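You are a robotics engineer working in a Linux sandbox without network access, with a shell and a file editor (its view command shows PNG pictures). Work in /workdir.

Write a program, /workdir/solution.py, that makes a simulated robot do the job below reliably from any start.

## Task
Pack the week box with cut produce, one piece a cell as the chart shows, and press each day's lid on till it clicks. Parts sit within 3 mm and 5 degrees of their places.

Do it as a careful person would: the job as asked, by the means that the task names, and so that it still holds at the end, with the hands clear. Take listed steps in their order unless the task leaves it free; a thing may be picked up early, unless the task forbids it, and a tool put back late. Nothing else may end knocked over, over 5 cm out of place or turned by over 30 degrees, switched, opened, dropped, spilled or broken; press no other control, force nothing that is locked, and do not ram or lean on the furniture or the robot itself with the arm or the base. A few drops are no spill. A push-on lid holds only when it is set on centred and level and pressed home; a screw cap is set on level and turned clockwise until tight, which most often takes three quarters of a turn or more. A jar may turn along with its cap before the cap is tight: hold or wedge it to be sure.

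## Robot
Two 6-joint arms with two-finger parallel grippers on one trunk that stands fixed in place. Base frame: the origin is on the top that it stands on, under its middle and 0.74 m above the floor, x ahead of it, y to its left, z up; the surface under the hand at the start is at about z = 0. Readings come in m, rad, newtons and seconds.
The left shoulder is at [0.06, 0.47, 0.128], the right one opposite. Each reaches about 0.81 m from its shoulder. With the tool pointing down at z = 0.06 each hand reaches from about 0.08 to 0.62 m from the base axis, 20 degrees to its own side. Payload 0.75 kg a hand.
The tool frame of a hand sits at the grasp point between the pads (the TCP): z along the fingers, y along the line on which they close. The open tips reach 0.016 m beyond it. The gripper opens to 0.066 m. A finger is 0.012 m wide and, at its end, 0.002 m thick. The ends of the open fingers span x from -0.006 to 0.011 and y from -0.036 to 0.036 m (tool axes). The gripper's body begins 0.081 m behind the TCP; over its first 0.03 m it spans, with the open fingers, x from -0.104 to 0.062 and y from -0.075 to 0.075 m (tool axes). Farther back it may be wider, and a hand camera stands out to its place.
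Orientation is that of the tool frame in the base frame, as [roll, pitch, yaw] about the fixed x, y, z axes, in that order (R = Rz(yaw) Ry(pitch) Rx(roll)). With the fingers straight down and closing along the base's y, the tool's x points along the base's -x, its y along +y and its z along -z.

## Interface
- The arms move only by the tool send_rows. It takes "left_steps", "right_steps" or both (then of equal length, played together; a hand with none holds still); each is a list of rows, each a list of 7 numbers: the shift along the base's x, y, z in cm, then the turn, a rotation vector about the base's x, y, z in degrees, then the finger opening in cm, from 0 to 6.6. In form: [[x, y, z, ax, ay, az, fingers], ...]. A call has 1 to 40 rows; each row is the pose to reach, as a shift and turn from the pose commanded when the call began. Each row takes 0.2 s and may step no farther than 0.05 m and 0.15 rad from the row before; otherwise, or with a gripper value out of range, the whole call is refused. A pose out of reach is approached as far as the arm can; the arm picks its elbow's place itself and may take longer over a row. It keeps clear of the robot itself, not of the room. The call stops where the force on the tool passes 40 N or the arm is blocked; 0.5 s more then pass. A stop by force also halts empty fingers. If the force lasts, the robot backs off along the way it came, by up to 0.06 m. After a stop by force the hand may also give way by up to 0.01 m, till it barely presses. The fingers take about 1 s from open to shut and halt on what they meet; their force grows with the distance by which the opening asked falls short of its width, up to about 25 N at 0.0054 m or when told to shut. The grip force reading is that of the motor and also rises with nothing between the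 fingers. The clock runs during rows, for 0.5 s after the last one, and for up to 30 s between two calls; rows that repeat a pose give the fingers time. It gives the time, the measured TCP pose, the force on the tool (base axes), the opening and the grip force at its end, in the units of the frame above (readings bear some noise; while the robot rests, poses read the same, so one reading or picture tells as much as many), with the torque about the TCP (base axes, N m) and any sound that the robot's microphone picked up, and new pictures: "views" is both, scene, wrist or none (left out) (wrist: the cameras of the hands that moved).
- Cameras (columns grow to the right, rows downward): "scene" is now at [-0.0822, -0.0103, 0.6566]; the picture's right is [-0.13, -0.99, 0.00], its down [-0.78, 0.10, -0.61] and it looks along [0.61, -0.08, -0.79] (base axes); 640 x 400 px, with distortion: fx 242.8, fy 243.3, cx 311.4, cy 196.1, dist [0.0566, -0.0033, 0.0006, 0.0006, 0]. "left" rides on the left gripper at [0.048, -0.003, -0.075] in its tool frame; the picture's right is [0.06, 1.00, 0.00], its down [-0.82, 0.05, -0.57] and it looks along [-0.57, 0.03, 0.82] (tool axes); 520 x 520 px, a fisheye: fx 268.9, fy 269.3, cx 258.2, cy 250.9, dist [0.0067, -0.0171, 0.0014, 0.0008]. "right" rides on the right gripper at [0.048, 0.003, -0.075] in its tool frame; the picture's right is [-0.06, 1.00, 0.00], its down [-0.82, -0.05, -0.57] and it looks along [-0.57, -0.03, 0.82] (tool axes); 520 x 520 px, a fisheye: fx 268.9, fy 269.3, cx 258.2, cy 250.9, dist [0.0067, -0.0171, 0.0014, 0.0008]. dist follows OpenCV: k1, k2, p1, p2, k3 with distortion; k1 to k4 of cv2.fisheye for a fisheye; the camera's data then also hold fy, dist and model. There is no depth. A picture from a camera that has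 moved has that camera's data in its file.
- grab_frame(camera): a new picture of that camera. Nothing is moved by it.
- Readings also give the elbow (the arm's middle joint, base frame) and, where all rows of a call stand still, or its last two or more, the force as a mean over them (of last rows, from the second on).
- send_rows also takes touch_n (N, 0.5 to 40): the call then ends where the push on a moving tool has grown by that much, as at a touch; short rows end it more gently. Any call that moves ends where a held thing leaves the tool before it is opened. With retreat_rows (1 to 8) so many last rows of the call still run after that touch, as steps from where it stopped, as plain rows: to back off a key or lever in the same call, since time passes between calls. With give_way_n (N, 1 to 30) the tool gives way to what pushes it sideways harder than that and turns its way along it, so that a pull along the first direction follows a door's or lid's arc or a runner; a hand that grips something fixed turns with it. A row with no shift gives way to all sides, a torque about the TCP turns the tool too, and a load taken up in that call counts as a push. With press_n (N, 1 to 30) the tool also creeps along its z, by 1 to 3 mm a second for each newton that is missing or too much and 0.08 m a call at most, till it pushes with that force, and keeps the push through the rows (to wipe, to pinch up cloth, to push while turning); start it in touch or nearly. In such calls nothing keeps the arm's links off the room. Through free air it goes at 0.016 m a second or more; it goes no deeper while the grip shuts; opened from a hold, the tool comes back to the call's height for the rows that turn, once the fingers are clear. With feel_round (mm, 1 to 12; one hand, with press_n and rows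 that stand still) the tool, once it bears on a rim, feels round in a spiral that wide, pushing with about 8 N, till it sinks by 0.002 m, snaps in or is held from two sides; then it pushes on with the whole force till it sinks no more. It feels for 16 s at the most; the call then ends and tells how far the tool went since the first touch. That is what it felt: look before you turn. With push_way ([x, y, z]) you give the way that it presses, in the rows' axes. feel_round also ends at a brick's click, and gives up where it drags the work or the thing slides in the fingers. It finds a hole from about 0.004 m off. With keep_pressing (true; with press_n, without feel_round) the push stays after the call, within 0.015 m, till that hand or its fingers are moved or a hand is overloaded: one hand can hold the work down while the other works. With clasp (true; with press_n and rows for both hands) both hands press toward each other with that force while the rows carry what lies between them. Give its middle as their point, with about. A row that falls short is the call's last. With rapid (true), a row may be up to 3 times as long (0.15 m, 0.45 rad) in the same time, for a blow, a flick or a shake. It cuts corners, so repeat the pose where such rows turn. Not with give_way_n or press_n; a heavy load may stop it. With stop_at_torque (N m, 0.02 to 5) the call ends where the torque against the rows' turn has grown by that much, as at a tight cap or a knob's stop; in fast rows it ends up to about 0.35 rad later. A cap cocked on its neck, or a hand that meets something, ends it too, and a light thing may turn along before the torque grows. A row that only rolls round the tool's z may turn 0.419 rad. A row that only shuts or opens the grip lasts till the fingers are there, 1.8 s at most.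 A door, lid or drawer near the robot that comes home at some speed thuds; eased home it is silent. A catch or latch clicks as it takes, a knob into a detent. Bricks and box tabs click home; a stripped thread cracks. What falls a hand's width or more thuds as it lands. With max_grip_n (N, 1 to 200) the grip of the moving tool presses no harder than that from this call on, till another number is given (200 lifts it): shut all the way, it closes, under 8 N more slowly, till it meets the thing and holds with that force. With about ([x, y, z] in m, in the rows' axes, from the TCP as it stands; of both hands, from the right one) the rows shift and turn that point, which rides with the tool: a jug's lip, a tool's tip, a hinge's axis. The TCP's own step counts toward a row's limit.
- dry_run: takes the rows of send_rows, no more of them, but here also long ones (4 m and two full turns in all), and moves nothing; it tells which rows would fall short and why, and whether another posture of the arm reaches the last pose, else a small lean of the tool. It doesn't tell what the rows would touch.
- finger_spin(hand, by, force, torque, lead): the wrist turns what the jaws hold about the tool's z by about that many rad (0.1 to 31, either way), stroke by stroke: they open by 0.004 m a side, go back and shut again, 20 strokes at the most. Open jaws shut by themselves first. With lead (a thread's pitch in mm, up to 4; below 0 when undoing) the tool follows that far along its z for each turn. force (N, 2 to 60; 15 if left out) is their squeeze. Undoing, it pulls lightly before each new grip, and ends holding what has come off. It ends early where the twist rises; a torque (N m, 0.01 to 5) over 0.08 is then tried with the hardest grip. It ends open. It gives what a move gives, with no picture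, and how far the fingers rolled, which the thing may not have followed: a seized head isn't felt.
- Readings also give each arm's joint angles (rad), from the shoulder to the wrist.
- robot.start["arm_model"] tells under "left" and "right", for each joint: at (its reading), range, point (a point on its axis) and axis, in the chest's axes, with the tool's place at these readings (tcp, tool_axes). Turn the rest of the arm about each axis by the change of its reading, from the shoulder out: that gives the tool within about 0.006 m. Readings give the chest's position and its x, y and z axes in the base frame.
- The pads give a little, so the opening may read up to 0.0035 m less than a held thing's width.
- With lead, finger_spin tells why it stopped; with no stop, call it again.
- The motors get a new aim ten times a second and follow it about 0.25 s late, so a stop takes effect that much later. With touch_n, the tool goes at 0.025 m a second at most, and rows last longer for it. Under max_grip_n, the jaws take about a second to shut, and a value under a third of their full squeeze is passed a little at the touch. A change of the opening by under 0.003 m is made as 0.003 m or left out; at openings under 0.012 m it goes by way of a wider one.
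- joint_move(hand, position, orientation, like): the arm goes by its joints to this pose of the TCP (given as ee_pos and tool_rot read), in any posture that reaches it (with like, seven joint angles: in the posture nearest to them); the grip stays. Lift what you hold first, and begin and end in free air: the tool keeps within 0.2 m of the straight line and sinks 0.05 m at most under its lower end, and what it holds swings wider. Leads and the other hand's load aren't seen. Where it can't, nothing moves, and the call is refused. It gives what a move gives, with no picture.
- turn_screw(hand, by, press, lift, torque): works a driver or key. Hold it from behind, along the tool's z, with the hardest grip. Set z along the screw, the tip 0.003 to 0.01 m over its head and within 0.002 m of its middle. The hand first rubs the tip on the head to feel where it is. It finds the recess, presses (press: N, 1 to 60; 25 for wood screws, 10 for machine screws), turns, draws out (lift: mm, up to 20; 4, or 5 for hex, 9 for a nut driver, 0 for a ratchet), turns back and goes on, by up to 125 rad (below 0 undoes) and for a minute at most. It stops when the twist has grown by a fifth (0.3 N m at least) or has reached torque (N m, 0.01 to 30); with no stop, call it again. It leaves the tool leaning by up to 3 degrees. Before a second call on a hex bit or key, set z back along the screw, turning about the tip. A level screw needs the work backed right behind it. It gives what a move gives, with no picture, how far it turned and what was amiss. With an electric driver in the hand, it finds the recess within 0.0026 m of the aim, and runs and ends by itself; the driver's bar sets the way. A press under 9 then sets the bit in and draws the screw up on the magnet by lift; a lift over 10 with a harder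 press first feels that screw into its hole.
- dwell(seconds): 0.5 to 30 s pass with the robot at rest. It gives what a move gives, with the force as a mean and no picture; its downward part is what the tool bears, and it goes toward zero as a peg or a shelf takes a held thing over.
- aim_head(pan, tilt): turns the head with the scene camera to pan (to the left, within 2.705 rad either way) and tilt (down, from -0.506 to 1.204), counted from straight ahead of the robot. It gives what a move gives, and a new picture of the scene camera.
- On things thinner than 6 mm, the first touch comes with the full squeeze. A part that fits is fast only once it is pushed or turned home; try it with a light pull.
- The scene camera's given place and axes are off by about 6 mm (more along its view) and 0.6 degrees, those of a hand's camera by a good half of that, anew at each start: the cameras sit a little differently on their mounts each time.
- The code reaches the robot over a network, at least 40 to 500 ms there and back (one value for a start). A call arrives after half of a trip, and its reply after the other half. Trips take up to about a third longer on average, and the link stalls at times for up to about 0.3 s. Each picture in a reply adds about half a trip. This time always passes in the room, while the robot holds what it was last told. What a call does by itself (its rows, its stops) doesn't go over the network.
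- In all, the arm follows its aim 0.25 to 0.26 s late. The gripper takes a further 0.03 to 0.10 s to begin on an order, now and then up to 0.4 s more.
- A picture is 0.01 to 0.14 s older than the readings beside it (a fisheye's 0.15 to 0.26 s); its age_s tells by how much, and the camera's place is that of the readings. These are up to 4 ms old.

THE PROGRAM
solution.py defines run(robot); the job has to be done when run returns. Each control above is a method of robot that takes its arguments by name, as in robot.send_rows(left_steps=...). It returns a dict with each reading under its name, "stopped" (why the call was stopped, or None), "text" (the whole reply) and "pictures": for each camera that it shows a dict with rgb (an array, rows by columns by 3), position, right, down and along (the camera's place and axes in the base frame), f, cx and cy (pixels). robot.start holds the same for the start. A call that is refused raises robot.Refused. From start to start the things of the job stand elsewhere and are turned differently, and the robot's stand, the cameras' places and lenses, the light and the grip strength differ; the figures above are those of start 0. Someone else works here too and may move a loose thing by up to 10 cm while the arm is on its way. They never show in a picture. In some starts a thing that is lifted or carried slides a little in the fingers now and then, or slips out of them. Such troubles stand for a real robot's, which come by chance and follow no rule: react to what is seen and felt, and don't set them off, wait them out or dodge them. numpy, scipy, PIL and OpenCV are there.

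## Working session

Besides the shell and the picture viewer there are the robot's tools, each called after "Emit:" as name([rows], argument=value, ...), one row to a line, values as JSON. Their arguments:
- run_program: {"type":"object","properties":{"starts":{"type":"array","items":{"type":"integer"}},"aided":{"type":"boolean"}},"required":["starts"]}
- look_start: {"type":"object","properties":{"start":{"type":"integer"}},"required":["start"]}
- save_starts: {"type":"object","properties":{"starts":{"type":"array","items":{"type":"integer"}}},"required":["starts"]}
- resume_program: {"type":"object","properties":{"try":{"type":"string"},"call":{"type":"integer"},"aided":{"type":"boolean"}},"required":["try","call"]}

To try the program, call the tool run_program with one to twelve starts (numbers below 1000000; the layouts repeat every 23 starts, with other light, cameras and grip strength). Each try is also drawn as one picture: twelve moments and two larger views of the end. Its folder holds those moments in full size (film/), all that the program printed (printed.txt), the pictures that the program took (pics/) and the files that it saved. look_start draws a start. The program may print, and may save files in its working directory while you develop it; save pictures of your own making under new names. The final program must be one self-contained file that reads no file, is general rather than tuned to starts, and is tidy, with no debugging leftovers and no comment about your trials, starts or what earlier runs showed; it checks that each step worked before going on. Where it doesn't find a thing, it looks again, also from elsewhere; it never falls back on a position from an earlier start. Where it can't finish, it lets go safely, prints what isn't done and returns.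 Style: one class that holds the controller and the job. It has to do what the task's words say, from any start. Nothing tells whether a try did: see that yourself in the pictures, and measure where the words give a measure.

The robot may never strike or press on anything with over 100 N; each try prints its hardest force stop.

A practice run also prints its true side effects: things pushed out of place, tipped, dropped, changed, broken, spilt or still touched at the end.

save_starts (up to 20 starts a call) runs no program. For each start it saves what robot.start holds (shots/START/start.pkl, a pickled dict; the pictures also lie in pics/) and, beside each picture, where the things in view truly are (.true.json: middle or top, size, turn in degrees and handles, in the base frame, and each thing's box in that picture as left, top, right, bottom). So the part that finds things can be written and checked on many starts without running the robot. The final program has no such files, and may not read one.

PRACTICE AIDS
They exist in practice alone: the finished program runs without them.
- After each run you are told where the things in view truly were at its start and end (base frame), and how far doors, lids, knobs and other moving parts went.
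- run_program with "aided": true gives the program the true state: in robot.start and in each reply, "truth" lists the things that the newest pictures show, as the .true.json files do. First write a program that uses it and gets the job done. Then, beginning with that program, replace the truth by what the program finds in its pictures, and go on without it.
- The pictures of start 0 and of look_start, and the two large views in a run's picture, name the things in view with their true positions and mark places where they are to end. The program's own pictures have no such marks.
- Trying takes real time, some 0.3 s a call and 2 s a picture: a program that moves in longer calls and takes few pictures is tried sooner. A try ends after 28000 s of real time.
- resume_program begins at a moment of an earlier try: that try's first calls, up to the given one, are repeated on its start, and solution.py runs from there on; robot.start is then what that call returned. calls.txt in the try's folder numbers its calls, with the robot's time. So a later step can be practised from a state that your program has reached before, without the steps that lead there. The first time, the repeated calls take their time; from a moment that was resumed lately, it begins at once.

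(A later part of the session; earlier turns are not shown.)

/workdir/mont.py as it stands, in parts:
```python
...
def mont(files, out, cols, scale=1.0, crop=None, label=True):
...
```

```bash
cd /workdir && cat src/f_plan.py; cat src/b_pieces.py
```

```text
    # ------------------------------------------------------------ planning

    def terrain(self, without=None):
        """Two height maps: of the things that may not be touched, and of the tray and the other pieces."""
        firm, loose = np.zeros((2, *plane_points(TABLE, TERRAIN_STEP).shape[:2]), np.float32)

        def raise_to(heights, points, z):
            cells = np.int32((points[:, 1::-1] - TABLE[2::-2]) / TERRAIN_STEP + 0.5)
            cv2.fillConvexPoly(heights, cv2.convexHull(cells), float(z))

        def corners(frame, bounds, margin=0.0):
            return apply(frame, [(x, y, 0) for x in (bounds[0] - margin, bounds[1] + margin)
                                 for y in (bounds[2] - margin, bounds[3] + margin)])

        for share in np.linspace(1, 0, 5):
            raise_to(loose, corners(self.tray, TRAY_FLAT, 0.02 * share), TRAY_FLOOR + (TRAY_RIM - TRAY_FLOOR) * share)
        for piece in self.pieces:
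            if piece is not without:
                points, height = apply(piece.frame, piece.shape.points), piece.shape.size[2]
                for level in height * np.array([0, 0.4, 0.7]):
                    raise_to(loose, points[piece.shape.points[:, 2] >= level], piece.frame[2, 3] + level + 0.3 * height)
        for lid in self.lids.values():
            if lid is not without:
                raise_to(firm, corners(lid, LID_OUTLINE), lid[2, 3] + LID_PLATE)
        raise_to(firm, corners(self.box, BOX_OUTLINE, 0.003), BOX_TOP + 0.004)
        for up in np.arange(0, 0.3, 0.02):
            points = corners(self.card, (up, 0.3, -0.21, 0.21), 0.008)
            raise_to(firm, points, apply(self.card, [up + 0.02, 0, 0])[2])
        return firm, loose

    def crowding(self, terrain, goal, opening):
        """The cost of how far the gripper, at this pose, would reach into things or beyond the known room."""
        points = apply(goal, gripper_points(opening))
        cells = np.clip(np.int32((points[:, :2] - TABLE[::2]) / TERRAIN_STEP + 0.5), 0, np.array(terrain[0].shape) - 1)
        firm, loose = (np.maximum(heights[tuple(cells.T)] - np.maximum(points[:, 2], 0.006), 0) for heights in terrain)
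        beyond = np.clip(self.right_edge - points[:, 1].min(), 0, 0.05)
        return 3000 * firm.max() + 100 * loose.max() + 20 * loose.sum() + 200 * beyond

    def strain(self, hand, goal, heading, tilt, above):
        """The cost of working at a pose and at the one above it; infinite out of reach."""
        roll = abs(wrap(heading - self.bearing(hand, goal[:3, 3])[0]))
        if roll > rad(140) or any(self.posture(hand, each) is None for each in (above, shifted(goal, z=0.025))):
            return np.inf
        return 0.3 * roll ** 2 + (4 if tilt > 0 else 6) * abs(tilt)

    def grasps(self, hand, piece):
        """The ways in which a hand can take a piece, the best first: squarely and low, else askew or higher up."""
        shape, terrain = piece.shape, self.terrain(piece)
        for angle, lifts, play in ((20 if shape.is_round else 90, [0], shape.play), (15, [0, 0.009, 0.018], 0.009)):
            heights = [shape.grip_height + lift for lift in lifts if shape.grip_height + lift < shape.size[2] - 0.006]
            ways = product(rad(range(0, 360, angle)), TILTS, heights)
            found = [self.grasp(hand, piece, terrain, play, *way) for way in ways]
            found = sorted((grasp for grasp in found if grasp.cost < np.inf), key=lambda grasp: grasp.cost)
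            if not found or found[0].cost < AWKWARD:
                break
        return found

    def grasp(self, hand, piece, terrain, play, turned, tilt, height):
        """The grasp of a piece at this turn against it, tilt and height, with so much play between the open fingers."""
        shape, heading = piece.shape, yaw_of(piece.frame) + turned
        goal = hand_pose(piece.frame[:3, 3] + [0, 0, height], heading, tilt)
        askew = 0 if shape.is_round else wrap(turned, np.pi / 2)
        crosswise = not shape.is_round and abs(np.sin(turned - askew)) > 0.5
        width = np.ptp(apply(flat(0, 0, -turned), shape.points)[:, 1])
        opening = min(width + play, FULL_OPENING)
        failed = [other for other in self.failed if distance(other, goal) < 0.02]
        repeats = sum(abs(wrap(yaw_of(goal) - yaw_of(other), np.pi)) < 0.3 for other in failed)
        cost = 8 * crosswise + 15 * abs(askew) + 600 * (height - shape.grip_height) + 3 * repeats
        cost += self.strain(hand, goal, heading, tilt, drawn_back(goal, max(TRAVEL_HEIGHT, goal[2, 3] + 0.05)))
        is_square = not crosswise and abs(askew) < 0.1 and height == shape.grip_height
        is_plain = shape.usual and is_square and len(failed) < 2
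        return SimpleNamespace(
            hand=hand, piece=piece, goal=goal, tilt=tilt, opening=opening, width=shape.held_width if is_plain else None,
            points=apply(flat(0, 0, askew - turned), shape.points if crosswise else shape.held),
            cost=cost + self.crowding(terrain, goal, opening) if cost < np.inf else cost)

    def cell_frame(self, cell):
        day, row = cell
        return self.box @ flat((row - 1) * ROW_PITCH, day_y(day), 0)

    def way_into(self, cell, hand, tilt, points):
        """The cost of the best way to put a piece into a cell, and the hand's last pose in the cell's frame."""
        ways = []
        for heading in rad(np.arange(-180, 180, 45)):
            outline = apply(flat(0, 0, heading), points)[:, :2]
            shift = -0.35 * (outline.min(0) + outline.max(0))
            room = CELL_HALF - np.abs(outline + shift).max()
            depth = depth_in_cell(heading, np.ptp(points[:, 1]), np.abs(shift).max())
            inner = hand_pose((*shift, BOX_TOP - depth), heading, tilt)
            goal = self.cell_frame(cell) @ inner
            cost = self.strain(hand, goal, heading + self.state[26], tilt, at_height(goal, TRAVEL_HEIGHT))
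            ways.append((cost + 1000 * max(0.006 - room, 0) + 100 * max(0.012 - depth, 0), inner))
        return min(ways, key=lambda way: way[0])

    def hand_overs(self, cell, hand, piece):
        """The free spots of the tray from which this hand can pack a piece: cost, place and heading."""
        terrain, found = self.terrain(piece), []
        spots = apply(self.tray, plane_points((-0.12, 0.12, -0.075, 0.075), 0.015, TRAY_FLOOR).reshape(-1, 3))
        taken = [other.frame[:3, 3] for other in self.pieces if other is not piece]
        spots = [spot for spot in sorted(spots, key=lambda each: self.bearing(hand, each)[1])
                 if all(np.linalg.norm(spot - place) > 0.054 for place in taken)]
        onward = [self.way_into(cell, hand, tilt, piece.shape.held)[0] for tilt in TILTS]
        for spot in spots[:10]:
            for heading in self.bearing(hand, spot)[0] + rad([-15, 0, 15]):
                for tilt, then in zip(TILTS, onward):
                    goal = hand_pose(spot + [0, 0, piece.shape.grip_height], heading, tilt)
                    nearby = shifted(goal, 0.008 * np.cos(heading), 0.008 * np.sin(heading))
                    cost = then + self.strain(hand, nearby, heading, tilt, drawn_back(nearby, TRAVEL_HEIGHT))
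                    if cost < np.inf:
                        found.append((cost + self.crowding(terrain, goal, piece.shape.size[1] + 0.02), spot, heading))
                        break
        return sorted(found, key=lambda each: each[0])

    def plan(self, cell, piece, hands=HANDS):
        """The best grasp to bring a piece into a cell, or else to a spot for the other hand. None if there is none."""
        plans = []
        for hand in hands:
            grasps = self.grasps(hand, piece)
            for grasp in grasps:
                if not plans or grasp.cost < min(plan.cost for plan in plans):
                    cost, inner = self.way_into(cell, hand, grasp.tilt, grasp.points)
                    plans.append(SimpleNamespace(cost=grasp.cost + cost, grasp=grasp, inner=inner, spot=None))
            if grasps and min(plan.cost for plan in plans) > RELAY_COST:
                terrain = self.terrain(piece)
                for cost, spot, heading in self.hand_overs(cell, HANDS[1 - HANDS.index(hand)], piece)[:4]:
                    heading = self.bearing(hand, spot)[0] + wrap(heading - self.bearing(hand, spot)[0], np.pi)
                    for grasp in grasps[:4]:
                        goal = hand_pose(spot + [0, 0, piece.shape.grip_height], heading, grasp.tilt)
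                        down = self.strain(hand, goal, heading, grasp.tilt, at_height(goal, TRAVEL_HEIGHT))
                        plans.append(SimpleNamespace(
                            cost=RELAY_COST + grasp.cost + down + self.crowding(terrain, goal, grasp.opening) + cost,
                            grasp=grasp, spot=goal))
        return min((plan for plan in plans if plan.cost < HOPELESS), key=lambda plan: plan.cost, default=None)


# ---------------------------------------------------------------- produce

def piece_shapes():
    """The ways in which the pieces can lie. The fingers close along y; the first way of a kind is its usual one."""
    around = np.linspace(0, 2 * np.pi, 20, endpoint=False)
    along, over = (grid.ravel() for grid in np.meshgrid(np.linspace(0, np.pi, 13), np.linspace(0, 1, 13)))

    def ball(x, y, z, sweep, fullness=1.0):
        radius = np.abs(np.sin(along)) ** fullness
        return np.stack([x * np.cos(along), y * radius * np.cos(over * sweep), z * radius * np.sin(over * sweep)], 1)

    def rod(*ends):
        return np.vstack([np.stack([0 * around + x, r * np.cos(around), r * np.sin(around)], 1) for x, r in ends])

    def resting(points, turned):
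        points = points @ Rotation.from_euler("xyz", turned, degrees=True).as_matrix().T
        return points - np.r_[(points.min(0) + points.max(0))[:2] / 2, points[:, 2].min()]

    def lying(kind, points, turned, symmetry, grip_height, held_width=None, is_round=False, rolls=0, colour=None):
        points = resting(points, turned)
        return SimpleNamespace(
            kind=kind, points=points, held=resting(points, (rolls, 0, 0)), size=np.ptp(points, axis=0),
            symmetry=symmetry, grip_height=grip_height, usual=held_width is not None, held_width=held_width,
            is_round=is_round, play=0.011 if kind == "apple" else 0.015,
            colour=DIRECTIONS + COLOURS.index(colour or kind))

    apple = ball(0.0265, 0.028, 0.029, rad(116), 0.68)
    carrot = rod((-0.0217, 0.0163), (0.0217, 0.015))
    cucumber = rod((0, 0.02), (0.033, 0.02))[:, [1, 2, 0]]
    cucumber[20:] += [0.0046, 0, 0] - cucumber[20:, :1] * [0, 0, 0.275]
    pineapple = np.array([(-21.5, -12.3, 0), (22.5, -13.3, 0), (4, -17.3, 41.5), (-20, -16.3, 40.5),
                          (-21.5, 16.8, 0), (21, 19.3, 0), (4, 16.3, 37.5), (-20, 15.3, 34.5)]) / 1000
    return [lying("apple", apple, (0, 0, 0), 1, 0.0, 0.0255, rolls=-26),
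            lying("apple", apple, (-148, 0, 0), 2, 0.008, colour="apple flesh"),
            lying("apple", apple, (-129, 0, 0), 1, 0.008, colour="apple flesh"),
            lying("carrot", carrot, (0, 0, 0), 2, 0.008, 0.031),
            lying("carrot", carrot, (0, -90, 0), 0, 0.025, is_round=True, colour="carrot end"),
            lying("cucumber", cucumber, (0, 0, 0), 1, 0.019, 0.040, is_round=True),
            lying("cucumber", cucumber, (0, 82, 90), 2, 0.018),
            lying("kale", ball(0.023, 0.0175, 0.018, 2 * np.pi), (0, 0, 0), 2, 0.013, 0.0335),
            lying("pineapple", pineapple, (0, 0, 0), 1, 0.022, 0.0335),
            lying("pineapple", pineapple, (0, -90, 0), 1, 0.018),
            lying("pineapple", pineapple, (0, 113, 0), 1, 0.018),
            lying("pineapple", pineapple, (84, 0, 0), 1, 0.018),
            lying("pineapple", pineapple, (-86, 0, 0), 1, 0.018),
            lying("pineapple", pineapple, (188, 0, 0), 1, 0.018)]


SHAPES = piece_shapes()


def produce_colours(rgb):
    """How much each pixel of a white-balanced picture looks like each colour of the produce, from 0 to 1."""
    log = 100 * np.log(rgb + 12)
    red, yellow, level = log[..., 0] - log[..., 1], log[..., 1] - log[..., 2], np.uint8(np.minimum(rgb[..., 1], 255))
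    colours = []
    for rows in PRODUCE_COLOURS.values():
        *limits, usual = (np.float32(np.interp(np.arange(256), GREEN_LEVELS, column))[level] for column in zip(*rows))
        colours.append(usual * ramp(np.minimum(red - limits[0], limits[1] - red), -6, 0)
                       * ramp(np.minimum(yellow - limits[2], limits[3] - yellow), -12, 0))
    return colours


def feature_maps(view):
    """Maps of sharp edges by direction, then of each kind's colour, with a border around the picture."""
    if not hasattr(view, "features"):
        image = view.log @ np.float32([[0.5, 0.9, 0.4], [0.5, -0.9, 0.4], [0.5, 0, -0.8]])
        gx, gy = (cv2.Sobel(image, cv2.CV_32F, k, 1 - k, scale=1 / 8) for k in (1, 0))
        xx, xy, yy = ((a * b).sum(2) for a, b in ((gx, gx), (gx, gy), (gy, gy)))
        background = cv2.medianBlur(np.uint8(np.minimum(np.sqrt(xx + yy) * 1000, 255)), 11) / np.float32(1000)
        maps = []
        for angle in np.arange(DIRECTIONS, dtype=np.float32) * np.pi / DIRECTIONS:
            c, s = np.cos(angle), np.sin(angle)
            across = np.maximum(c * c * xx + 2 * c * s * xy + s * s * yy, 0)
            sharp = np.sqrt(across) - np.sqrt(np.maximum(xx + yy - across, 0)) - 0.8 * background
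            maps.append(cv2.GaussianBlur(cv2.dilate(ramp(sharp, 0.004, 0.04), np.ones((3, 3))), (0, 0), 1))
        cast = view.white ** ramp(np.float32(view.rgb), 255, 215)       # glare is white whatever the light
        colours = produce_colours(cv2.GaussianBlur(view.rgb / cast, (0, 0), 1))
        xx, xy, yy = (cv2.GaussianBlur(each, (0, 0), 2) for each in (xx, xy, yy))
        frilly = np.sqrt(np.maximum(xx + yy - np.hypot(xx - yy, 2 * xy), 0) / 2)
        colours[COLOURS.index("kale")] *= ramp(frilly - np.median(frilly[view.mask > 0]), 0.005, 0.021)
        maps += [cv2.GaussianBlur(colour, (0, 0), 2) for colour in colours]
        view.features = np.pad(np.float32(np.array(maps) * view.mask), ((0, 0), (BORDER, BORDER), (BORDER, BORDER)))
    return view.features


def piece_probes(view, shape, frame):
    """The feature map and pixel of each probe for a piece at this pose: 40 on its outline, 35 in it, 20 around it."""
    hull = cv2.convexHull(np.float32(project(view, apply(frame, shape.points))))[:, 0]
    hull = np.vstack([hull, hull[:1]])
    way = np.r_[0, np.cumsum(np.linalg.norm(np.diff(hull, axis=0), axis=1))]
    outline = np.stack([np.interp(np.arange(40) / 40 * way[-1], way, hull[:, k]) for k in (0, 1)], 1)
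    along = np.roll(outline, -1, 0) - np.roll(outline, 1, 0)
    directions = np.int32(np.round(np.arctan2(along[:, 0], -along[:, 1]) / np.pi * DIRECTIONS)) % DIRECTIONS
    middle = outline.mean(0)
    rings = [middle + (outline[::every] - middle) * scale
             for every, scale in ((1, 1), (2, 0.87), (4, 0.6), (8, 0.3), (2, 1.2))]
    return np.r_[directions, np.full(55, shape.colour)], np.vstack(rings)


def match_scores(view, shape, frame, shifts):
    """How well a view shows a shape at this pose, moved over the table by each of these shifts."""
    features, (maps, probes) = feature_maps(view), piece_probes(view, shape, frame)
    pixels = project(view, apply(frame, [0, 0, shape.size[2] / 2]) + 0.001 * np.eye(3, k=-1))
    steps = np.int32(np.round(np.clip(shifts @ (pixels[1:] - pixels[0]) / 0.001, -50, 50)))
    columns, rows = np.int32(np.round(np.clip(probes + BORDER, 50, np.array(features.shape[:0:-1]) - 51))).T
    unmoved = np.ravel_multi_index((maps, rows, columns), features.shape)
    values = features.take(unmoved[:, None] + steps @ [1, features.shape[2]])
    all_round = np.sqrt(values[:40].reshape(8, 5, -1).mean(1)).mean(0) ** 2
    colour = np.maximum(values[40:75].mean(0) - 0.5 * values[75:].mean(0), 0)
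    by_edge = 0.15 if shape.kind == "kale" else 0.6
    return all_round ** by_edge * colour ** (1 - by_edge) * (1 if shape.usual else 0.9)


def match_piece(views, shape, frames, reach):
    """The best match in these views of a shape at one of these poses, moved by up to reach."""
    shifts = plane_points((-reach, reach, -reach, reach), min(reach / 8, 0.0014)).reshape(-1, 3)[:, :2]
    scores = np.mean([[match_scores(view, shape, frame, shifts) for frame in frames] for view in views], axis=0)
    frame, shift = np.unravel_index(scores.argmax(), scores.shape)
    return SimpleNamespace(shape=shape, kind=shape.kind, score=scores.max(), is_examined=len(views) > 1,
                           frame=shifted(frames[frame], *shifts[shift]))


def fit_piece(views, shape, place, reach):
    """The best match of a shape that rests within reach of this place."""
    yaws = np.arange(0, 360 / shape.symmetry, 15) if shape.symmetry else [0]
    return match_piece(views, shape, [flat(place[0], place[1], rad(yaw), place[2]) for yaw in yaws], reach)


def refine_piece(views, piece):
    turns = (0, -5, 5, -10, 10) if piece.shape.symmetry else (0,)
    return match_piece(views, piece.shape, [piece.frame @ flat(0, 0, rad(by)) for by in turns], 0.004)


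def best_piece(views, shapes, place, reach):
    matches = [refine_piece(views, fit_piece(views, shape, place, reach)) for shape in shapes]
    return max(matches, key=lambda each: each.score)


def shapes_of(kind):
    return [shape for shape in SHAPES if shape.kind == kind]


def find_pieces(view, places, shapes):
    """The pieces that rest near these places, the clearest first."""
    features, found = feature_maps(view), []
    patch = plane_points((-0.025, 0.025, -0.025, 0.025), 0.005, 0.02)
    for place in places[in_view(view, places + [0, 0, 0.02])]:
        probes = np.clip(project(view, place + patch), -BORDER, None)
        for shape in shapes:
            if sample(features[shape.colour], probes + BORDER).mean() > 0.05:
                piece = fit_piece([view], shape, place, 0.022)
                if piece.score > 0.25:
                    found.append(refine_piece([view], piece))
    return distinct([piece for piece in found if piece.score > 0.3])


def overlap(*pieces):
    """The area, in square mm, that two matches share."""
    outlines = [cv2.convexHull(np.float32(apply(piece.frame, piece.shape.points)[:, :2] * 1000)) for piece in pieces]
    return cv2.intersectConvexConvex(*outlines)[0]


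def distinct(pieces):
    """The best of each group of matches that overlap."""
    kept = []
    for piece in sorted(pieces, key=lambda each: -each.score):
        if all(overlap(piece, other) < 130 for other in kept):
            kept.append(piece)
    return kept
```

```bash
cd /workdir && cat mont.py && python3 -c "
from mont import mont
P='runs/036_start1003/pics/'
mont([P+n+'_right.png' for n in '528 532 538 544 563 567 573 580 586 588 590 601 619 621 623 625 627 630 632 634'.split()],'/tmp/m1.png',5,0.62,None)
"; sed -n '470,640p' runs/036_start1003/calls.txt | tr '\n' ';' | cut -c1-5000
```

```text
import sys, cv2, numpy as np
def mont(files, out, cols, scale=1.0, crop=None, label=True):
    ims=[]
    for f in files:
        im=cv2.imread(f) if isinstance(f,str) else f
        if crop: im=im[crop[1]:crop[3],crop[0]:crop[2]]
        im=cv2.resize(im,None,fx=scale,fy=scale,interpolation=cv2.INTER_CUBIC if scale>1 else cv2.INTER_AREA)
        if label and isinstance(f,str): cv2.putText(im,f[-28:],(2,12),0,0.4,(0,255,255),1)
        ims.append(im)
    h=max(i.shape[0] for i in ims); w=max(i.shape[1] for i in ims)
    rows=(len(ims)+cols-1)//cols
    M=np.zeros((rows*h,cols*w,3),np.uint8)
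    for k,i in enumerate(ims):
        M[(k//cols)*h:(k//cols)*h+i.shape[0],(k%cols)*w:(k%cols)*w+i.shape[1]]=i
    cv2.imwrite(out,M)
470 1234.6 s send_rows;471 1239.9 s send_rows;472 1240.2 s grab_frame;473 1242.8 s send_rows;474 1244.4 s send_rows;475 1246.0 s send_rows;476 1246.3 s grab_frame;477 1249.2 s send_rows;478 1250.2 s joint_move;479 1253.5 s send_rows;480 1256.1 s send_rows;481 1263.0 s send_rows;482 1263.3 s grab_frame;483 1265.2 s send_rows;484 1268.7 s send_rows;485 1270.8 s send_rows;486 1273.0 s send_rows;487 1275.0 s send_rows;488 1275.3 s grab_frame;489 1279.3 s send_rows;490 1282.8 s send_rows;491 1283.1 s grab_frame;492 1286.4 s send_rows;493 1288.0 s send_rows;494 1289.7 s send_rows;495 1290.0 s grab_frame;496 1293.3 s send_rows;497 1296.5 s send_rows;498 1299.1 s send_rows;499 1303.4 s send_rows;500 1305.0 s send_rows;501 1309.1 s send_rows;502 1312.1 s send_rows;503 1314.7 s send_rows;504 1321.4 s send_rows;505 1326.7 s send_rows;506 1327.0 s grab_frame;507 1329.8 s send_rows;508 1331.4 s send_rows;509 1333.0 s send_rows;510 1333.3 s grab_frame;511 1337.0 s send_rows;512 1338.0 s joint_move;513 1341.0 s send_rows;514 1343.7 s send_rows;515 1348.1 s send_rows;516 1348.4 s grab_frame;517 1350.4 s send_rows;518 1353.9 s send_rows;519 1355.9 s send_rows;520 1358.1 s send_rows;521 1360.1 s send_rows;522 1360.4 s grab_frame;523 1364.8 s send_rows;524 1369.1 s send_rows;525 1369.4 s grab_frame;526 1374.8 s send_rows;527 1379.1 s send_rows;528 1379.4 s grab_frame;529 1384.1 s send_rows;530 1384.6 s grab_frame;531 1389.3 s send_rows;532 1389.6 s grab_frame;533 1399.1 s send_rows;534 1403.1 s send_rows;535 1403.4 s grab_frame;536 1406.7 s send_rows;537 1407.0 s grab_frame;538 1411.6 s send_rows;539 1411.9 s grab_frame;540 1418.5 s send_rows;541 1423.4 s send_rows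;542 1423.7 s grab_frame;543 1430.3 s send_rows;544 1433.8 s send_rows;545 1434.0 s grab_frame;546 1436.9 s send_rows;547 1437.2 s grab_frame;548 1441.5 s send_rows;549 1441.8 s grab_frame;550 1446.5 s send_rows;551 1446.8 s grab_frame;552 1453.9 s send_rows;553 1457.5 s send_rows;554 1457.8 s grab_frame;555 1463.0 s send_rows;556 1465.6 s send_rows;557 1465.9 s grab_frame;558 1469.9 s send_rows;559 1474.4 s send_rows;560 1474.7 s grab_frame;561 1479.8 s send_rows;562 1480.2 s grab_frame;563 1484.4 s send_rows;564 1484.7 s grab_frame;565 1488.7 s send_rows;566 1489.0 s grab_frame;567 1493.5 s send_rows;568 1493.8 s grab_frame;569 1500.5 s send_rows;570 1500.8 s grab_frame;571 1509.1 s send_rows;572 1509.4 s grab_frame;573 1514.1 s send_rows;574 1514.4 s grab_frame;575 1519.1 s send_rows;576 1519.5 s grab_frame;577 1533.9 s send_rows;578 1534.2 s grab_frame;579 1541.2 s send_rows;580 1541.5 s grab_frame;581 1544.5 s send_rows;582 1548.5 s send_rows;583 1551.3 s send_rows;584 1553.3 s send_rows;585 1556.2 s send_rows;586 1556.5 s grab_frame;587 1563.0 s send_rows;588 1563.3 s grab_frame;589 1568.0 s send_rows;590 1568.3 s grab_frame;591 1573.0 s send_rows;592 1573.4 s grab_frame;593 1588.0 s send_rows;594 1588.3 s grab_frame;595 1593.6 s send_rows;596 1593.9 s grab_frame;597 1596.9 s send_rows;598 1601.0 s send_rows;599 1603.8 s send_rows;600 1605.8 s send_rows;601 1611.2 s send_rows;602 1611.5 s grab_frame;603 1618.3 s send_rows;604 1618.6 s grab_frame;605 1623.3 s send_rows;606 1623.7 s grab_frame;607 1628.4 s send_rows;608 1628.7 s grab_frame;609 1643.3 s send_rows;610 1643.6 s grab_frame;611 1652.8 s send_rows;612 1653.1 s grab_frame;613 1656.1 s send_rows;614 1659.9 s send_rows;615 1662.5 s send_rows;616 1664.6 s send_rows;617 1667.4 s send_rows;618 1667.7 s grab_frame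;619 1673.6 s send_rows;620 1677.8 s send_rows;621 1678.1 s grab_frame;622 1684.1 s send_rows;623 1688.9 s send_rows;624 1689.2 s grab_frame;625 1693.7 s send_rows;626 1694.0 s grab_frame;627 1698.4 s send_rows;628 1698.7 s grab_frame;629 1705.6 s send_rows;630 1709.8 s send_rows;631 1710.1 s grab_frame;632 1713.5 s send_rows;633 1713.8 s grab_frame;634 1719.2 s send_rows;635 1719.5 s grab_frame;636 1724.3 s send_rows;637 1728.3 s send_rows;638 1728.6 s grab_frame;639 1733.0 s send_rows;640 1733.3 s grab_frame;
```

View /tmp/m1.png

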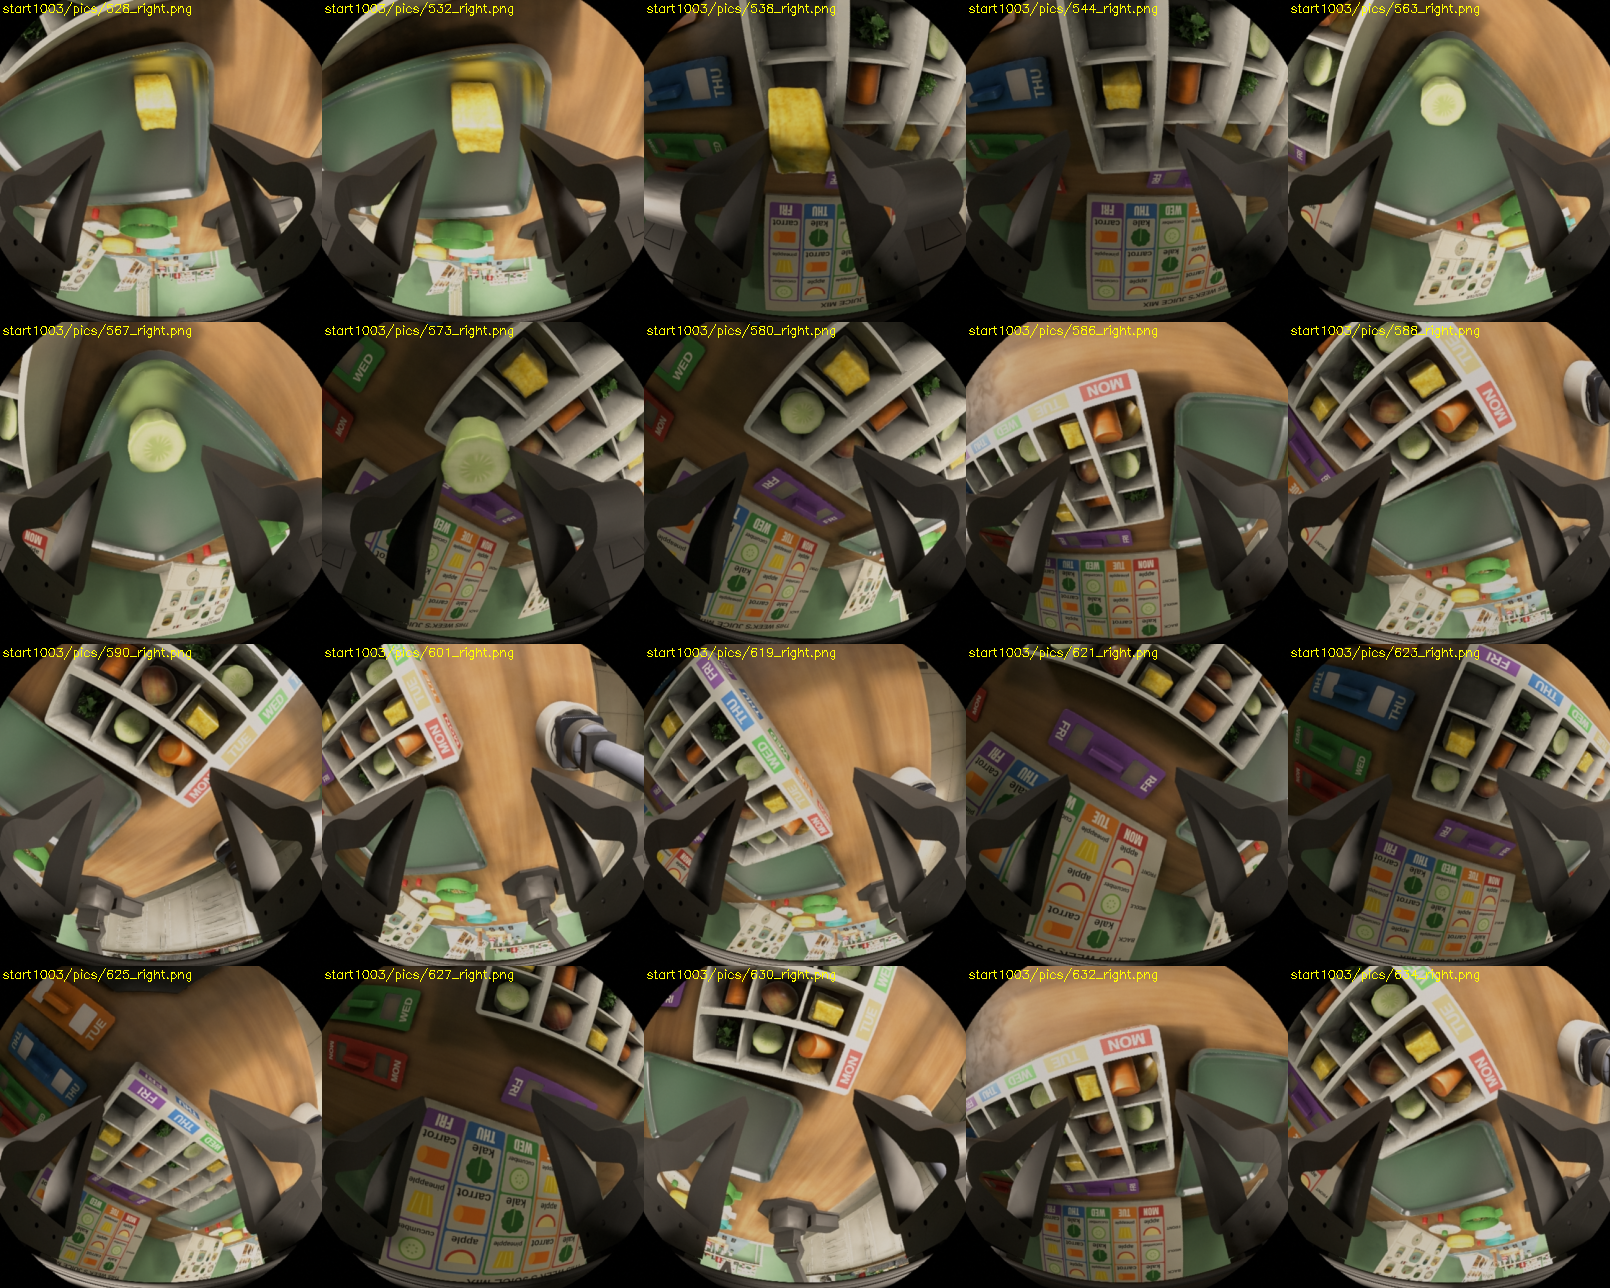

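```bash
cd /workdir && grep -n -A22 "def gripper_points" solution.py; grep -n -A12 "def depth_in_cell" solution.py; cat src/c_robot.py
```

```text
775:def gripper_points(opening):
776-    """Points on the outside of the fingers and of the gripper's body, in the hand's frame."""
777-    behind = np.linspace(0, 0.06, 9)
778-    fingers = [np.stack([x, side * (opening / 2 + thick), -behind], 1)
779-               for side in (-1, 1) for x in (-0.005 - 0.367 * behind, 0 * behind, 0.006 + 0.198 * behind)
780-               for thick in (0 * behind, 0.003 + 0.44 * behind)]
781-    return np.vstack(fingers + [plane_points((-0.107, 0.062, -0.075, 0.075), 0.0185, -0.093).reshape(-1, 3)])
782-
783-
784-def depth_in_cell(heading, width, off_centre):
785-    """How far below the rim the fingertips may go to let go of a piece of this width."""
786-    c, s = np.sort(np.abs([np.cos(heading), np.sin(heading)]))[::-1]
787-    room = CELL_HALF - 0.001 - off_centre - c * (width / 2 + 0.0045) - s * 0.006
788-    return np.clip(room / (0.44 * c + 0.3 * s), 0.003, 0.022)
789-
790-class WeekBoxJob:
791-    """Controls the robot and does the job."""
792-
793-    def __init__(self, robot):
794-        self.robot = robot
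795-        self.reading = robot.start
796-        self.arms = {hand: self.make_arm(hand) for hand in HANDS}
797-        # What is being calibrated: per arm six joint offsets and the camera's mount, then the box's x, y, yaw.
784:def depth_in_cell(heading, width, off_centre):
785-    """How far below the rim the fingertips may go to let go of a piece of this width."""
786-    c, s = np.sort(np.abs([np.cos(heading), np.sin(heading)]))[::-1]
787-    room = CELL_HALF - 0.001 - off_centre - c * (width / 2 + 0.0045) - s * 0.006
788-    return np.clip(room / (0.44 * c + 0.3 * s), 0.003, 0.022)
789-
790-class WeekBoxJob:
791-    """Controls the robot and does the job."""
792-
793-    def __init__(self, robot):
794-        self.robot = robot
795-        self.reading = robot.start
796-        self.arms = {hand: self.make_arm(hand) for hand in HANDS}

class WeekBoxJob:
    """Controls the robot and does the job."""

    def __init__(self, robot):
        self.robot = robot
        self.reading = robot.start
        self.arms = {hand: self.make_arm(hand) for hand in HANDS}
        # What is being calibrated: per arm six joint offsets and the camera's mount, then the box's x, y, yaw.
        self.state = np.zeros(27)
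        self.doubt = np.diag(np.r_[ARM_DOUBT, ARM_DOUBT, BOX_DOUBT] ** 2)
        self.chart = {}         # (day, row): kind of piece
        self.packed = set()     # (day, row)
        self.closed = set()     # days
        self.pieces = []        # the pieces outside the box, as last seen
        self.tray = self.card = None        # the poses of the tray and of the chart
        self.lids = {}          # day: the lid's pose, as last seen
        self.right_edge = -0.57     # how far to the right the table is known to be free of walls
        self.clicked = False    # whether the lid in the fingers has been heard to go home
        self.lost_at = None     # the place near which a missing thing is sought first
        self.sought_in_vain = 0     # how many missing pieces are left for the end
        self.phantoms = []      # places where a piece seemed to be and wasn't
        self.failed = []        # the hand's poses of grasps that went wrong

    # ------------------------------------------------------------ arms

    def make_arm(self, hand):
        start = self.robot.start
        model = start["arm_model"][hand]
        chest = pose(orthonormal(start["chest axes"]), start["chest position"])
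        axes = np.array(model["axis"])[JOINTS] @ chest[:3, :3].T
        arm = SimpleNamespace(
            axes=axes / np.linalg.norm(axes, axis=1, keepdims=True),
            points=apply(chest, np.array(model["point"])[JOINTS]),
            zero=np.array(model["at"])[JOINTS], limits=np.array(model["range"])[JOINTS],
            home=chest @ pose(orthonormal(model["tool_axes"]), model["tcp"]) @ pose(position=FINGERTIP),
            bias=SERVO_BIAS.copy(), slack=SERVO_SLACK.copy(), opening=FULL_OPENING, load=None,
            command=None, white=np.ones(3, np.float32), first=12 * HANDS.index(hand))
        arm.camera = inverse(self.read_pose(hand)) @ make_view(start["pictures"][hand]).frame
        return arm

    def read_pose(self, hand):
        rotation = Rotation.from_euler("xyz", self.reading[hand + "_tool_rot"]).as_matrix()
        return pose(rotation, self.reading[hand + "_ee_pos"]) @ pose(position=FINGERTIP)

    def read_angles(self, hand):
        rounded = np.array(self.reading[hand + "_joint angles"])[JOINTS]
        angles = backward(self.arms[hand], self.read_pose(hand), rounded)
        return rounded if angles is None or np.abs(angles - rounded).max() > 0.01 else angles

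    def offsets(self, hand):
        return self.state[self.arms[hand].first:][:6]

    def where(self, hand):
        """The hand's true pose."""
        return forward(self.arms[hand], self.read_angles(hand) + self.offsets(hand))[0]

    def width(self, hand):
        return self.reading[hand + "_grip_width"]

    @staticmethod
    def command_for(arm, angles):
        """The pose to command for the tool so that the motors rest at these angles."""
        reach = np.linalg.norm(forward(arm, angles)[0][:2, 3] - arm.points[1, :2])
        sag = np.array([0, SHOULDER_SAG * (reach - 0.41), 0, 0, 0, 0])
        return forward(arm, angles + arm.bias + sag)[0] @ pose(position=-FINGERTIP)

    def posture(self, hand, goal, margin=0.018):
        """The joint angles for this pose, or None where it is out of easy reach."""
        arm = self.arms[hand]
        wrist = apply(goal @ inverse(arm.home), arm.points[4])
        out = wrist - arm.points[1]
        stretch = np.linalg.norm(np.diff(arm.points[[1, 2, 4]], axis=0), axis=1).sum()
        if np.linalg.norm(out) > stretch - margin:
            return None
        knuckles = apply(goal, KNUCKLES)
        if any(point[2] < BASE_HEIGHT and self.bearing(hand, point)[1] < BASE_RADIUS for point in knuckles):
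            return None
        was = arm.points[4] - arm.points[1]
        swing = wrap(np.arctan2(out[1], out[0]) - np.arctan2(was[1], was[0]))
        seed = arm.zero.copy()
        seed[0] += swing * arm.axes[0, 2]
        seed[5] = wrap(seed[5] + (yaw_of(goal) - yaw_of(arm.home) - swing) * np.sign(arm.axes[5, 2]))
        angles = backward(arm, goal, seed)
        if angles is None or (angles < arm.limits[:, 0] + 0.2).any() or (angles > arm.limits[:, 1] - 0.2).any():
            return None
        return angles

    def call(self, control, **arguments):
        """Uses one of the robot's controls, and listens for a lid's click."""
        try:
            reply = control(**arguments)
        except self.robot.Refused as refusal:
            raise Setback(f"a call was refused: {refusal}") from None
        self.clicked |= any(sound in str(reply.get("heard")) for sound in ("snap", "click"))
        return reply

    def send(self, hand, commands, **options):
        """Plays commanded tool poses, one a row. False if a touch has ended them."""
        arm = self.arms[hand]
        commands = [each for ends in zip([arm.command] + commands, commands) for each in waypoints(*ends, 0.048, 0.14)]
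        for first in range(0, len(commands), 40):
            steps = [difference(command, arm.command) for command in commands[first:first + 40]]
            rows = [np.r_[100 * step[3:], np.degrees(step[:3]), 100 * arm.opening].tolist() for step in steps]
            self.reading = self.call(self.robot.send_rows, **{hand + "_steps": rows}, **options)
            stopped = self.reading["stopped"]
            if not stopped and "out of reach" in self.reading["text"]:
                stopped = f"the {hand} hand fell short"
            if stopped:
                self.anchor(hand)
                if "as much as was asked" in stopped:
                    return False
                raise Setback(stopped.split(";")[0])
            arm.command = commands[first + len(rows) - 1]
        return True

    def move(self, hand, *goals, step=0.03, opening=None, free=True, **options):
        """Goes through these poses in straight lines, taking up each joint's slack on the way.

        Where it ends in free air, the miss improves the next command. False if a touch has ended it."""
        arm, offsets = self.arms[hand], self.offsets(hand)
        if opening is not None:
            arm.opening = min(opening, FULL_OPENING)
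        angles, start = self.read_angles(hand), self.where(hand)
        direction, commands = np.zeros(6), []
        for goal in goals:
            way = waypoints(start, goal, step, 0.085)
            for waypoint in way:
                reached = backward(arm, waypoint, angles + offsets)
                if reached is None:
                    raise Setback(f"the {hand} hand can't reach {goal[:3, 3].round(3)}")
                change = reached - offsets - angles
                direction = np.where(np.abs(change) > rad(0.08) / len(way), np.sign(change), direction)
                angles = reached - offsets
                commands.append(self.command_for(arm, angles + arm.slack * direction))
            start = goal
        commands += [commands[-1], commands[-1], self.command_for(arm, angles)]
        arrived = self.send(hand, commands, **options)
        if free:
            miss = np.clip(angles - self.read_angles(hand), -rad(1), rad(1)) * np.abs(direction)
            arm.bias = np.clip(arm.bias + 0.5 * miss, SERVO_BIAS - rad(2.5), SERVO_BIAS + rad(2.5))
            arm.slack = np.clip(arm.slack + 0.08 * miss * direction, 0.3 * SERVO_SLACK, 2 * SERVO_SLACK)
        return arrived

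    def anchor(self, hand):
        """Rows count from the commanded pose, which a stop leaves unknown. This sets it to where the hand rests."""
        arm = self.arms[hand]
        arm.command = self.command_for(arm, self.read_angles(hand))
        with suppress(Setback):
            self.reading = self.call(
                self.robot.joint_move, hand=hand, position=arm.command[:3, 3].tolist(),
                orientation=Rotation.from_matrix(arm.command[:3, :3]).as_euler("xyz").tolist(),
                like=self.reading[hand + "_joint angles"])

    def lower(self, hand, goal, beyond=0.0):
        """Goes gently down to a pose, aiming so far beyond it, or until something is in the way. Gives the height left.

        The joints' friction can feel like a touch, so it goes on for as long as it gets anywhere."""
        left = np.inf
        for touch in TOUCHES:
            arrived = self.move(hand, shifted(goal, z=-beyond), step=0.006, free=False, touch_n=touch)
            before, left = left, self.where(hand)[2, 3] - goal[2, 3]
            if arrived or left < 0.003 or left > before - 0.002:
                break
        return left

    def settle(self, hand, goal, within=0.0015, tries=5):
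        """Corrects the hand's place until it is that near the goal."""
        for _ in range(tries):
            error = difference(goal, self.where(hand))
            if np.linalg.norm(error[3:] * [1, 1, 0.6]) < within and np.linalg.norm(error[:3]) < within / 0.13:
                return
            self.move(hand, goal)
        if np.linalg.norm(difference(goal, self.where(hand))[3:]) > 0.006:
            raise Setback(f"the {hand} hand doesn't get to its place")

    def travel(self, hand, *goals, height=TRAVEL_HEIGHT, **options):
        """Rises to this height if lower, goes over the goals, and comes down on the last one."""
        arm, start = self.arms[hand], self.where(hand)
        way = [drawn_back(each, height) if each[2, 3] < height - 0.003 else each for each in (start, *goals)]
        angles = self.posture(hand, way[1], margin=0)
        if angles is not None:      # the wrist turns the way that its range allows
            halfway = forward(arm, (angles + self.read_angles(hand) + self.offsets(hand)) / 2)[0]
            if abs(angles[5] - self.read_angles(hand)[5]) > 1.5:
                way.insert(1, pose(halfway[:3, :3], (way[0][:3, 3] + way[1][:3, 3]) / 2))
        self.move(hand, *[each for each in way if each is not start and each is not goals[-1]], goals[-1], **options)

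    def park(self, hand):
        goal = hand_pose(PARKING[hand], 0)
        if distance(self.where(hand), goal) > 0.02:
            self.travel(hand, goal, step=0.04, opening=FULL_OPENING)

    def make_way_for(self, hand):
        self.park(HANDS[1 - HANDS.index(hand)])

    def bearing(self, hand, place):
        """The direction and distance of a place from the hand's shoulder."""
        x, y = place[:2] - self.arms[hand].points[0, :2]
        return np.arctan2(y, x), np.hypot(x, y)

    def nearer_hand(self, place):
        return min(HANDS, key=lambda hand: self.bearing(hand, place)[1])

    def within_reach(self, hand, goal):
        """This pose, brought as far towards easy reach as need be."""
        direction, reach = self.bearing(hand, goal[:3, 3])
        for shift in np.linspace(0, 0.35 - reach, 40):
            nearer = shifted(goal, shift * np.cos(direction), shift * np.sin(direction))
            if self.posture(hand, nearer) is not None:
                break
        return nearer

    def set_fingers(self, hand, opening, rows=6, **options):
        arm = self.arms[hand]
        arm.opening = min(opening, FULL_OPENING)
        self.send(hand, [arm.command] * rows, **options)

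    def let_go(self, hand, opening):
        self.arms[hand].load = None
        self.set_fingers(hand, opening, rows=5)

    def rise(self, hand, height=TRAVEL_HEIGHT):
        """Draws the fingers straight up out of what they are in, then back along themselves."""
        start = self.where(hand)
        if start[2, 3] < height - 0.005:
            clear = shifted(start, z=np.clip(CARRY_HEIGHT - start[2, 3], 0, 0.025))
            self.move(hand, clear, self.within_reach(hand, drawn_back(clear, height)), step=0.015)

    def free_hands(self):
        for hand in HANDS:
            if self.arms[hand].opening == 0:
                self.let_go(hand, self.width(hand) + 0.008)
            self.rise(hand)

    # ------------------------------------------------------------ calibration

    @property
    def box(self):
        return flat(*self.state[24:])

    def hand_view(self, hand):
        """A new picture of the hand's camera at its calibrated pose, with fingers and load masked."""
        arm = self.arms[hand]
        mount = arm.camera @ twist(self.state[arm.first + 6:])
        view = make_view(self.call(self.robot.grab_frame, camera=hand)["pictures"][hand], self.where(hand) @ mount)
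        view.hand, view.mount, view.white = hand, mount, arm.white
        depths = np.linspace(0, 0.075, 12)
        for side in (-1, 1):
            far, near = finger_lines(self.width(hand), side, depths)
            for k in range(len(depths) - 1):
                hide(view, apply(inverse(mount), np.vstack([far[k:k + 2], near[k:k + 2]])))
        view.open_mask = view.mask.copy()
        if arm.load is not None:
            hide(view, apply(inverse(mount), arm.load))
        return view

    def fit_box(self, view, spans, guess=None, moved=False):
        """Refines the calibration and the box's place from a view. Gives the fit without keeping it."""
        arm, angles = self.arms[view.hand], self.read_angles(view.hand)
        own = np.r_[arm.first:arm.first + 12, 24:27]
        state, doubt = self.state.copy(), self.doubt.copy()
        doubt[own, own] += np.r_[ARM_DRIFT, BOX_DRIFT] ** 2
        if moved:
            state[24:] = guess[12:15]
            doubt[24:, :] = doubt[:, 24:] = 0
            doubt[24:, 24:] = np.diag(BOX_DOUBT ** 2)
        mean = np.r_[state[own], np.zeros(6)]
        covariance = block_diag(doubt[np.ix_(own, own)], np.diag(PICTURE_DOUBT ** 2))

        def camera(values):
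            return forward(arm, angles + values[:6])[0] @ twist(values[15:]) @ arm.camera @ twist(values[6:12])

        parts = [(view.log.min(2), view.mask, box_edges(self.closed))]
        if self.closed:
            lids = [lid_edges(day_y(day), BOX_TOP - LID_PLUG) for day in self.closed]
            parts.append((view.chroma, view.mask, np.concatenate(lids)))
        values, posterior, support = align(
            view, parts, lambda at: [inverse(camera(at)) @ flat(*at[12:15])] * len(parts),
            mean, covariance, spans, guess)
        state, doubt = updated(state, doubt, own, values[:15], posterior[:15, :15])
        on_edge, visible = np.sum(support, axis=0)
        return SimpleNamespace(
            values=values, frame=camera(values), parts=parts, visible=visible, share=on_edge / max(visible, 1),
            surprise=(values - mean) @ np.linalg.solve(covariance, values - mean), state=state, doubt=doubt)

    def keep_fit(self, view, fit):
        self.state, self.doubt, view.frame = fit.state, fit.doubt, fit.frame

    def fit_fingers(self, hand, views):
        """Finds where the camera sits on the hand from the open fingers' outline in these views."""
        arm, view = self.arms[hand], views[0]
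        image = np.mean([each.log.max(2) for each in views], axis=0)
        model = finger_edges(self.width(hand))
        own = np.arange(arm.first + 6, arm.first + 12)
        mean, covariance = self.state[own], self.doubt[np.ix_(own, own)]
        hand_frame = inverse(arm.camera @ twist(mean))
        shifts = np.mgrid[-8:8.1:0.8, -8:8.1:0.8, -14:14.1:2].reshape(3, -1, 1).transpose(1, 2, 0) / 1000
        light, dark = (sample(image, lens(view, apply(hand_frame, model[:, 0] + side * model[:, 2]) - shifts))
                       for side in (-0.0007, 0.0007))
        guess = mean + np.r_[0, 0, 0, shifts[np.argmax(np.minimum(light - dark, 0.4).sum(1)), 0]]
        values, posterior, _ = align(
            view, [(image, view.lens_mask, model)], lambda at: [inverse(arm.camera @ twist(at))],
            mean, covariance, (3, 2, 2, 1.5), guess)
        self.state, self.doubt = updated(self.state, self.doubt, own, values, posterior)
```

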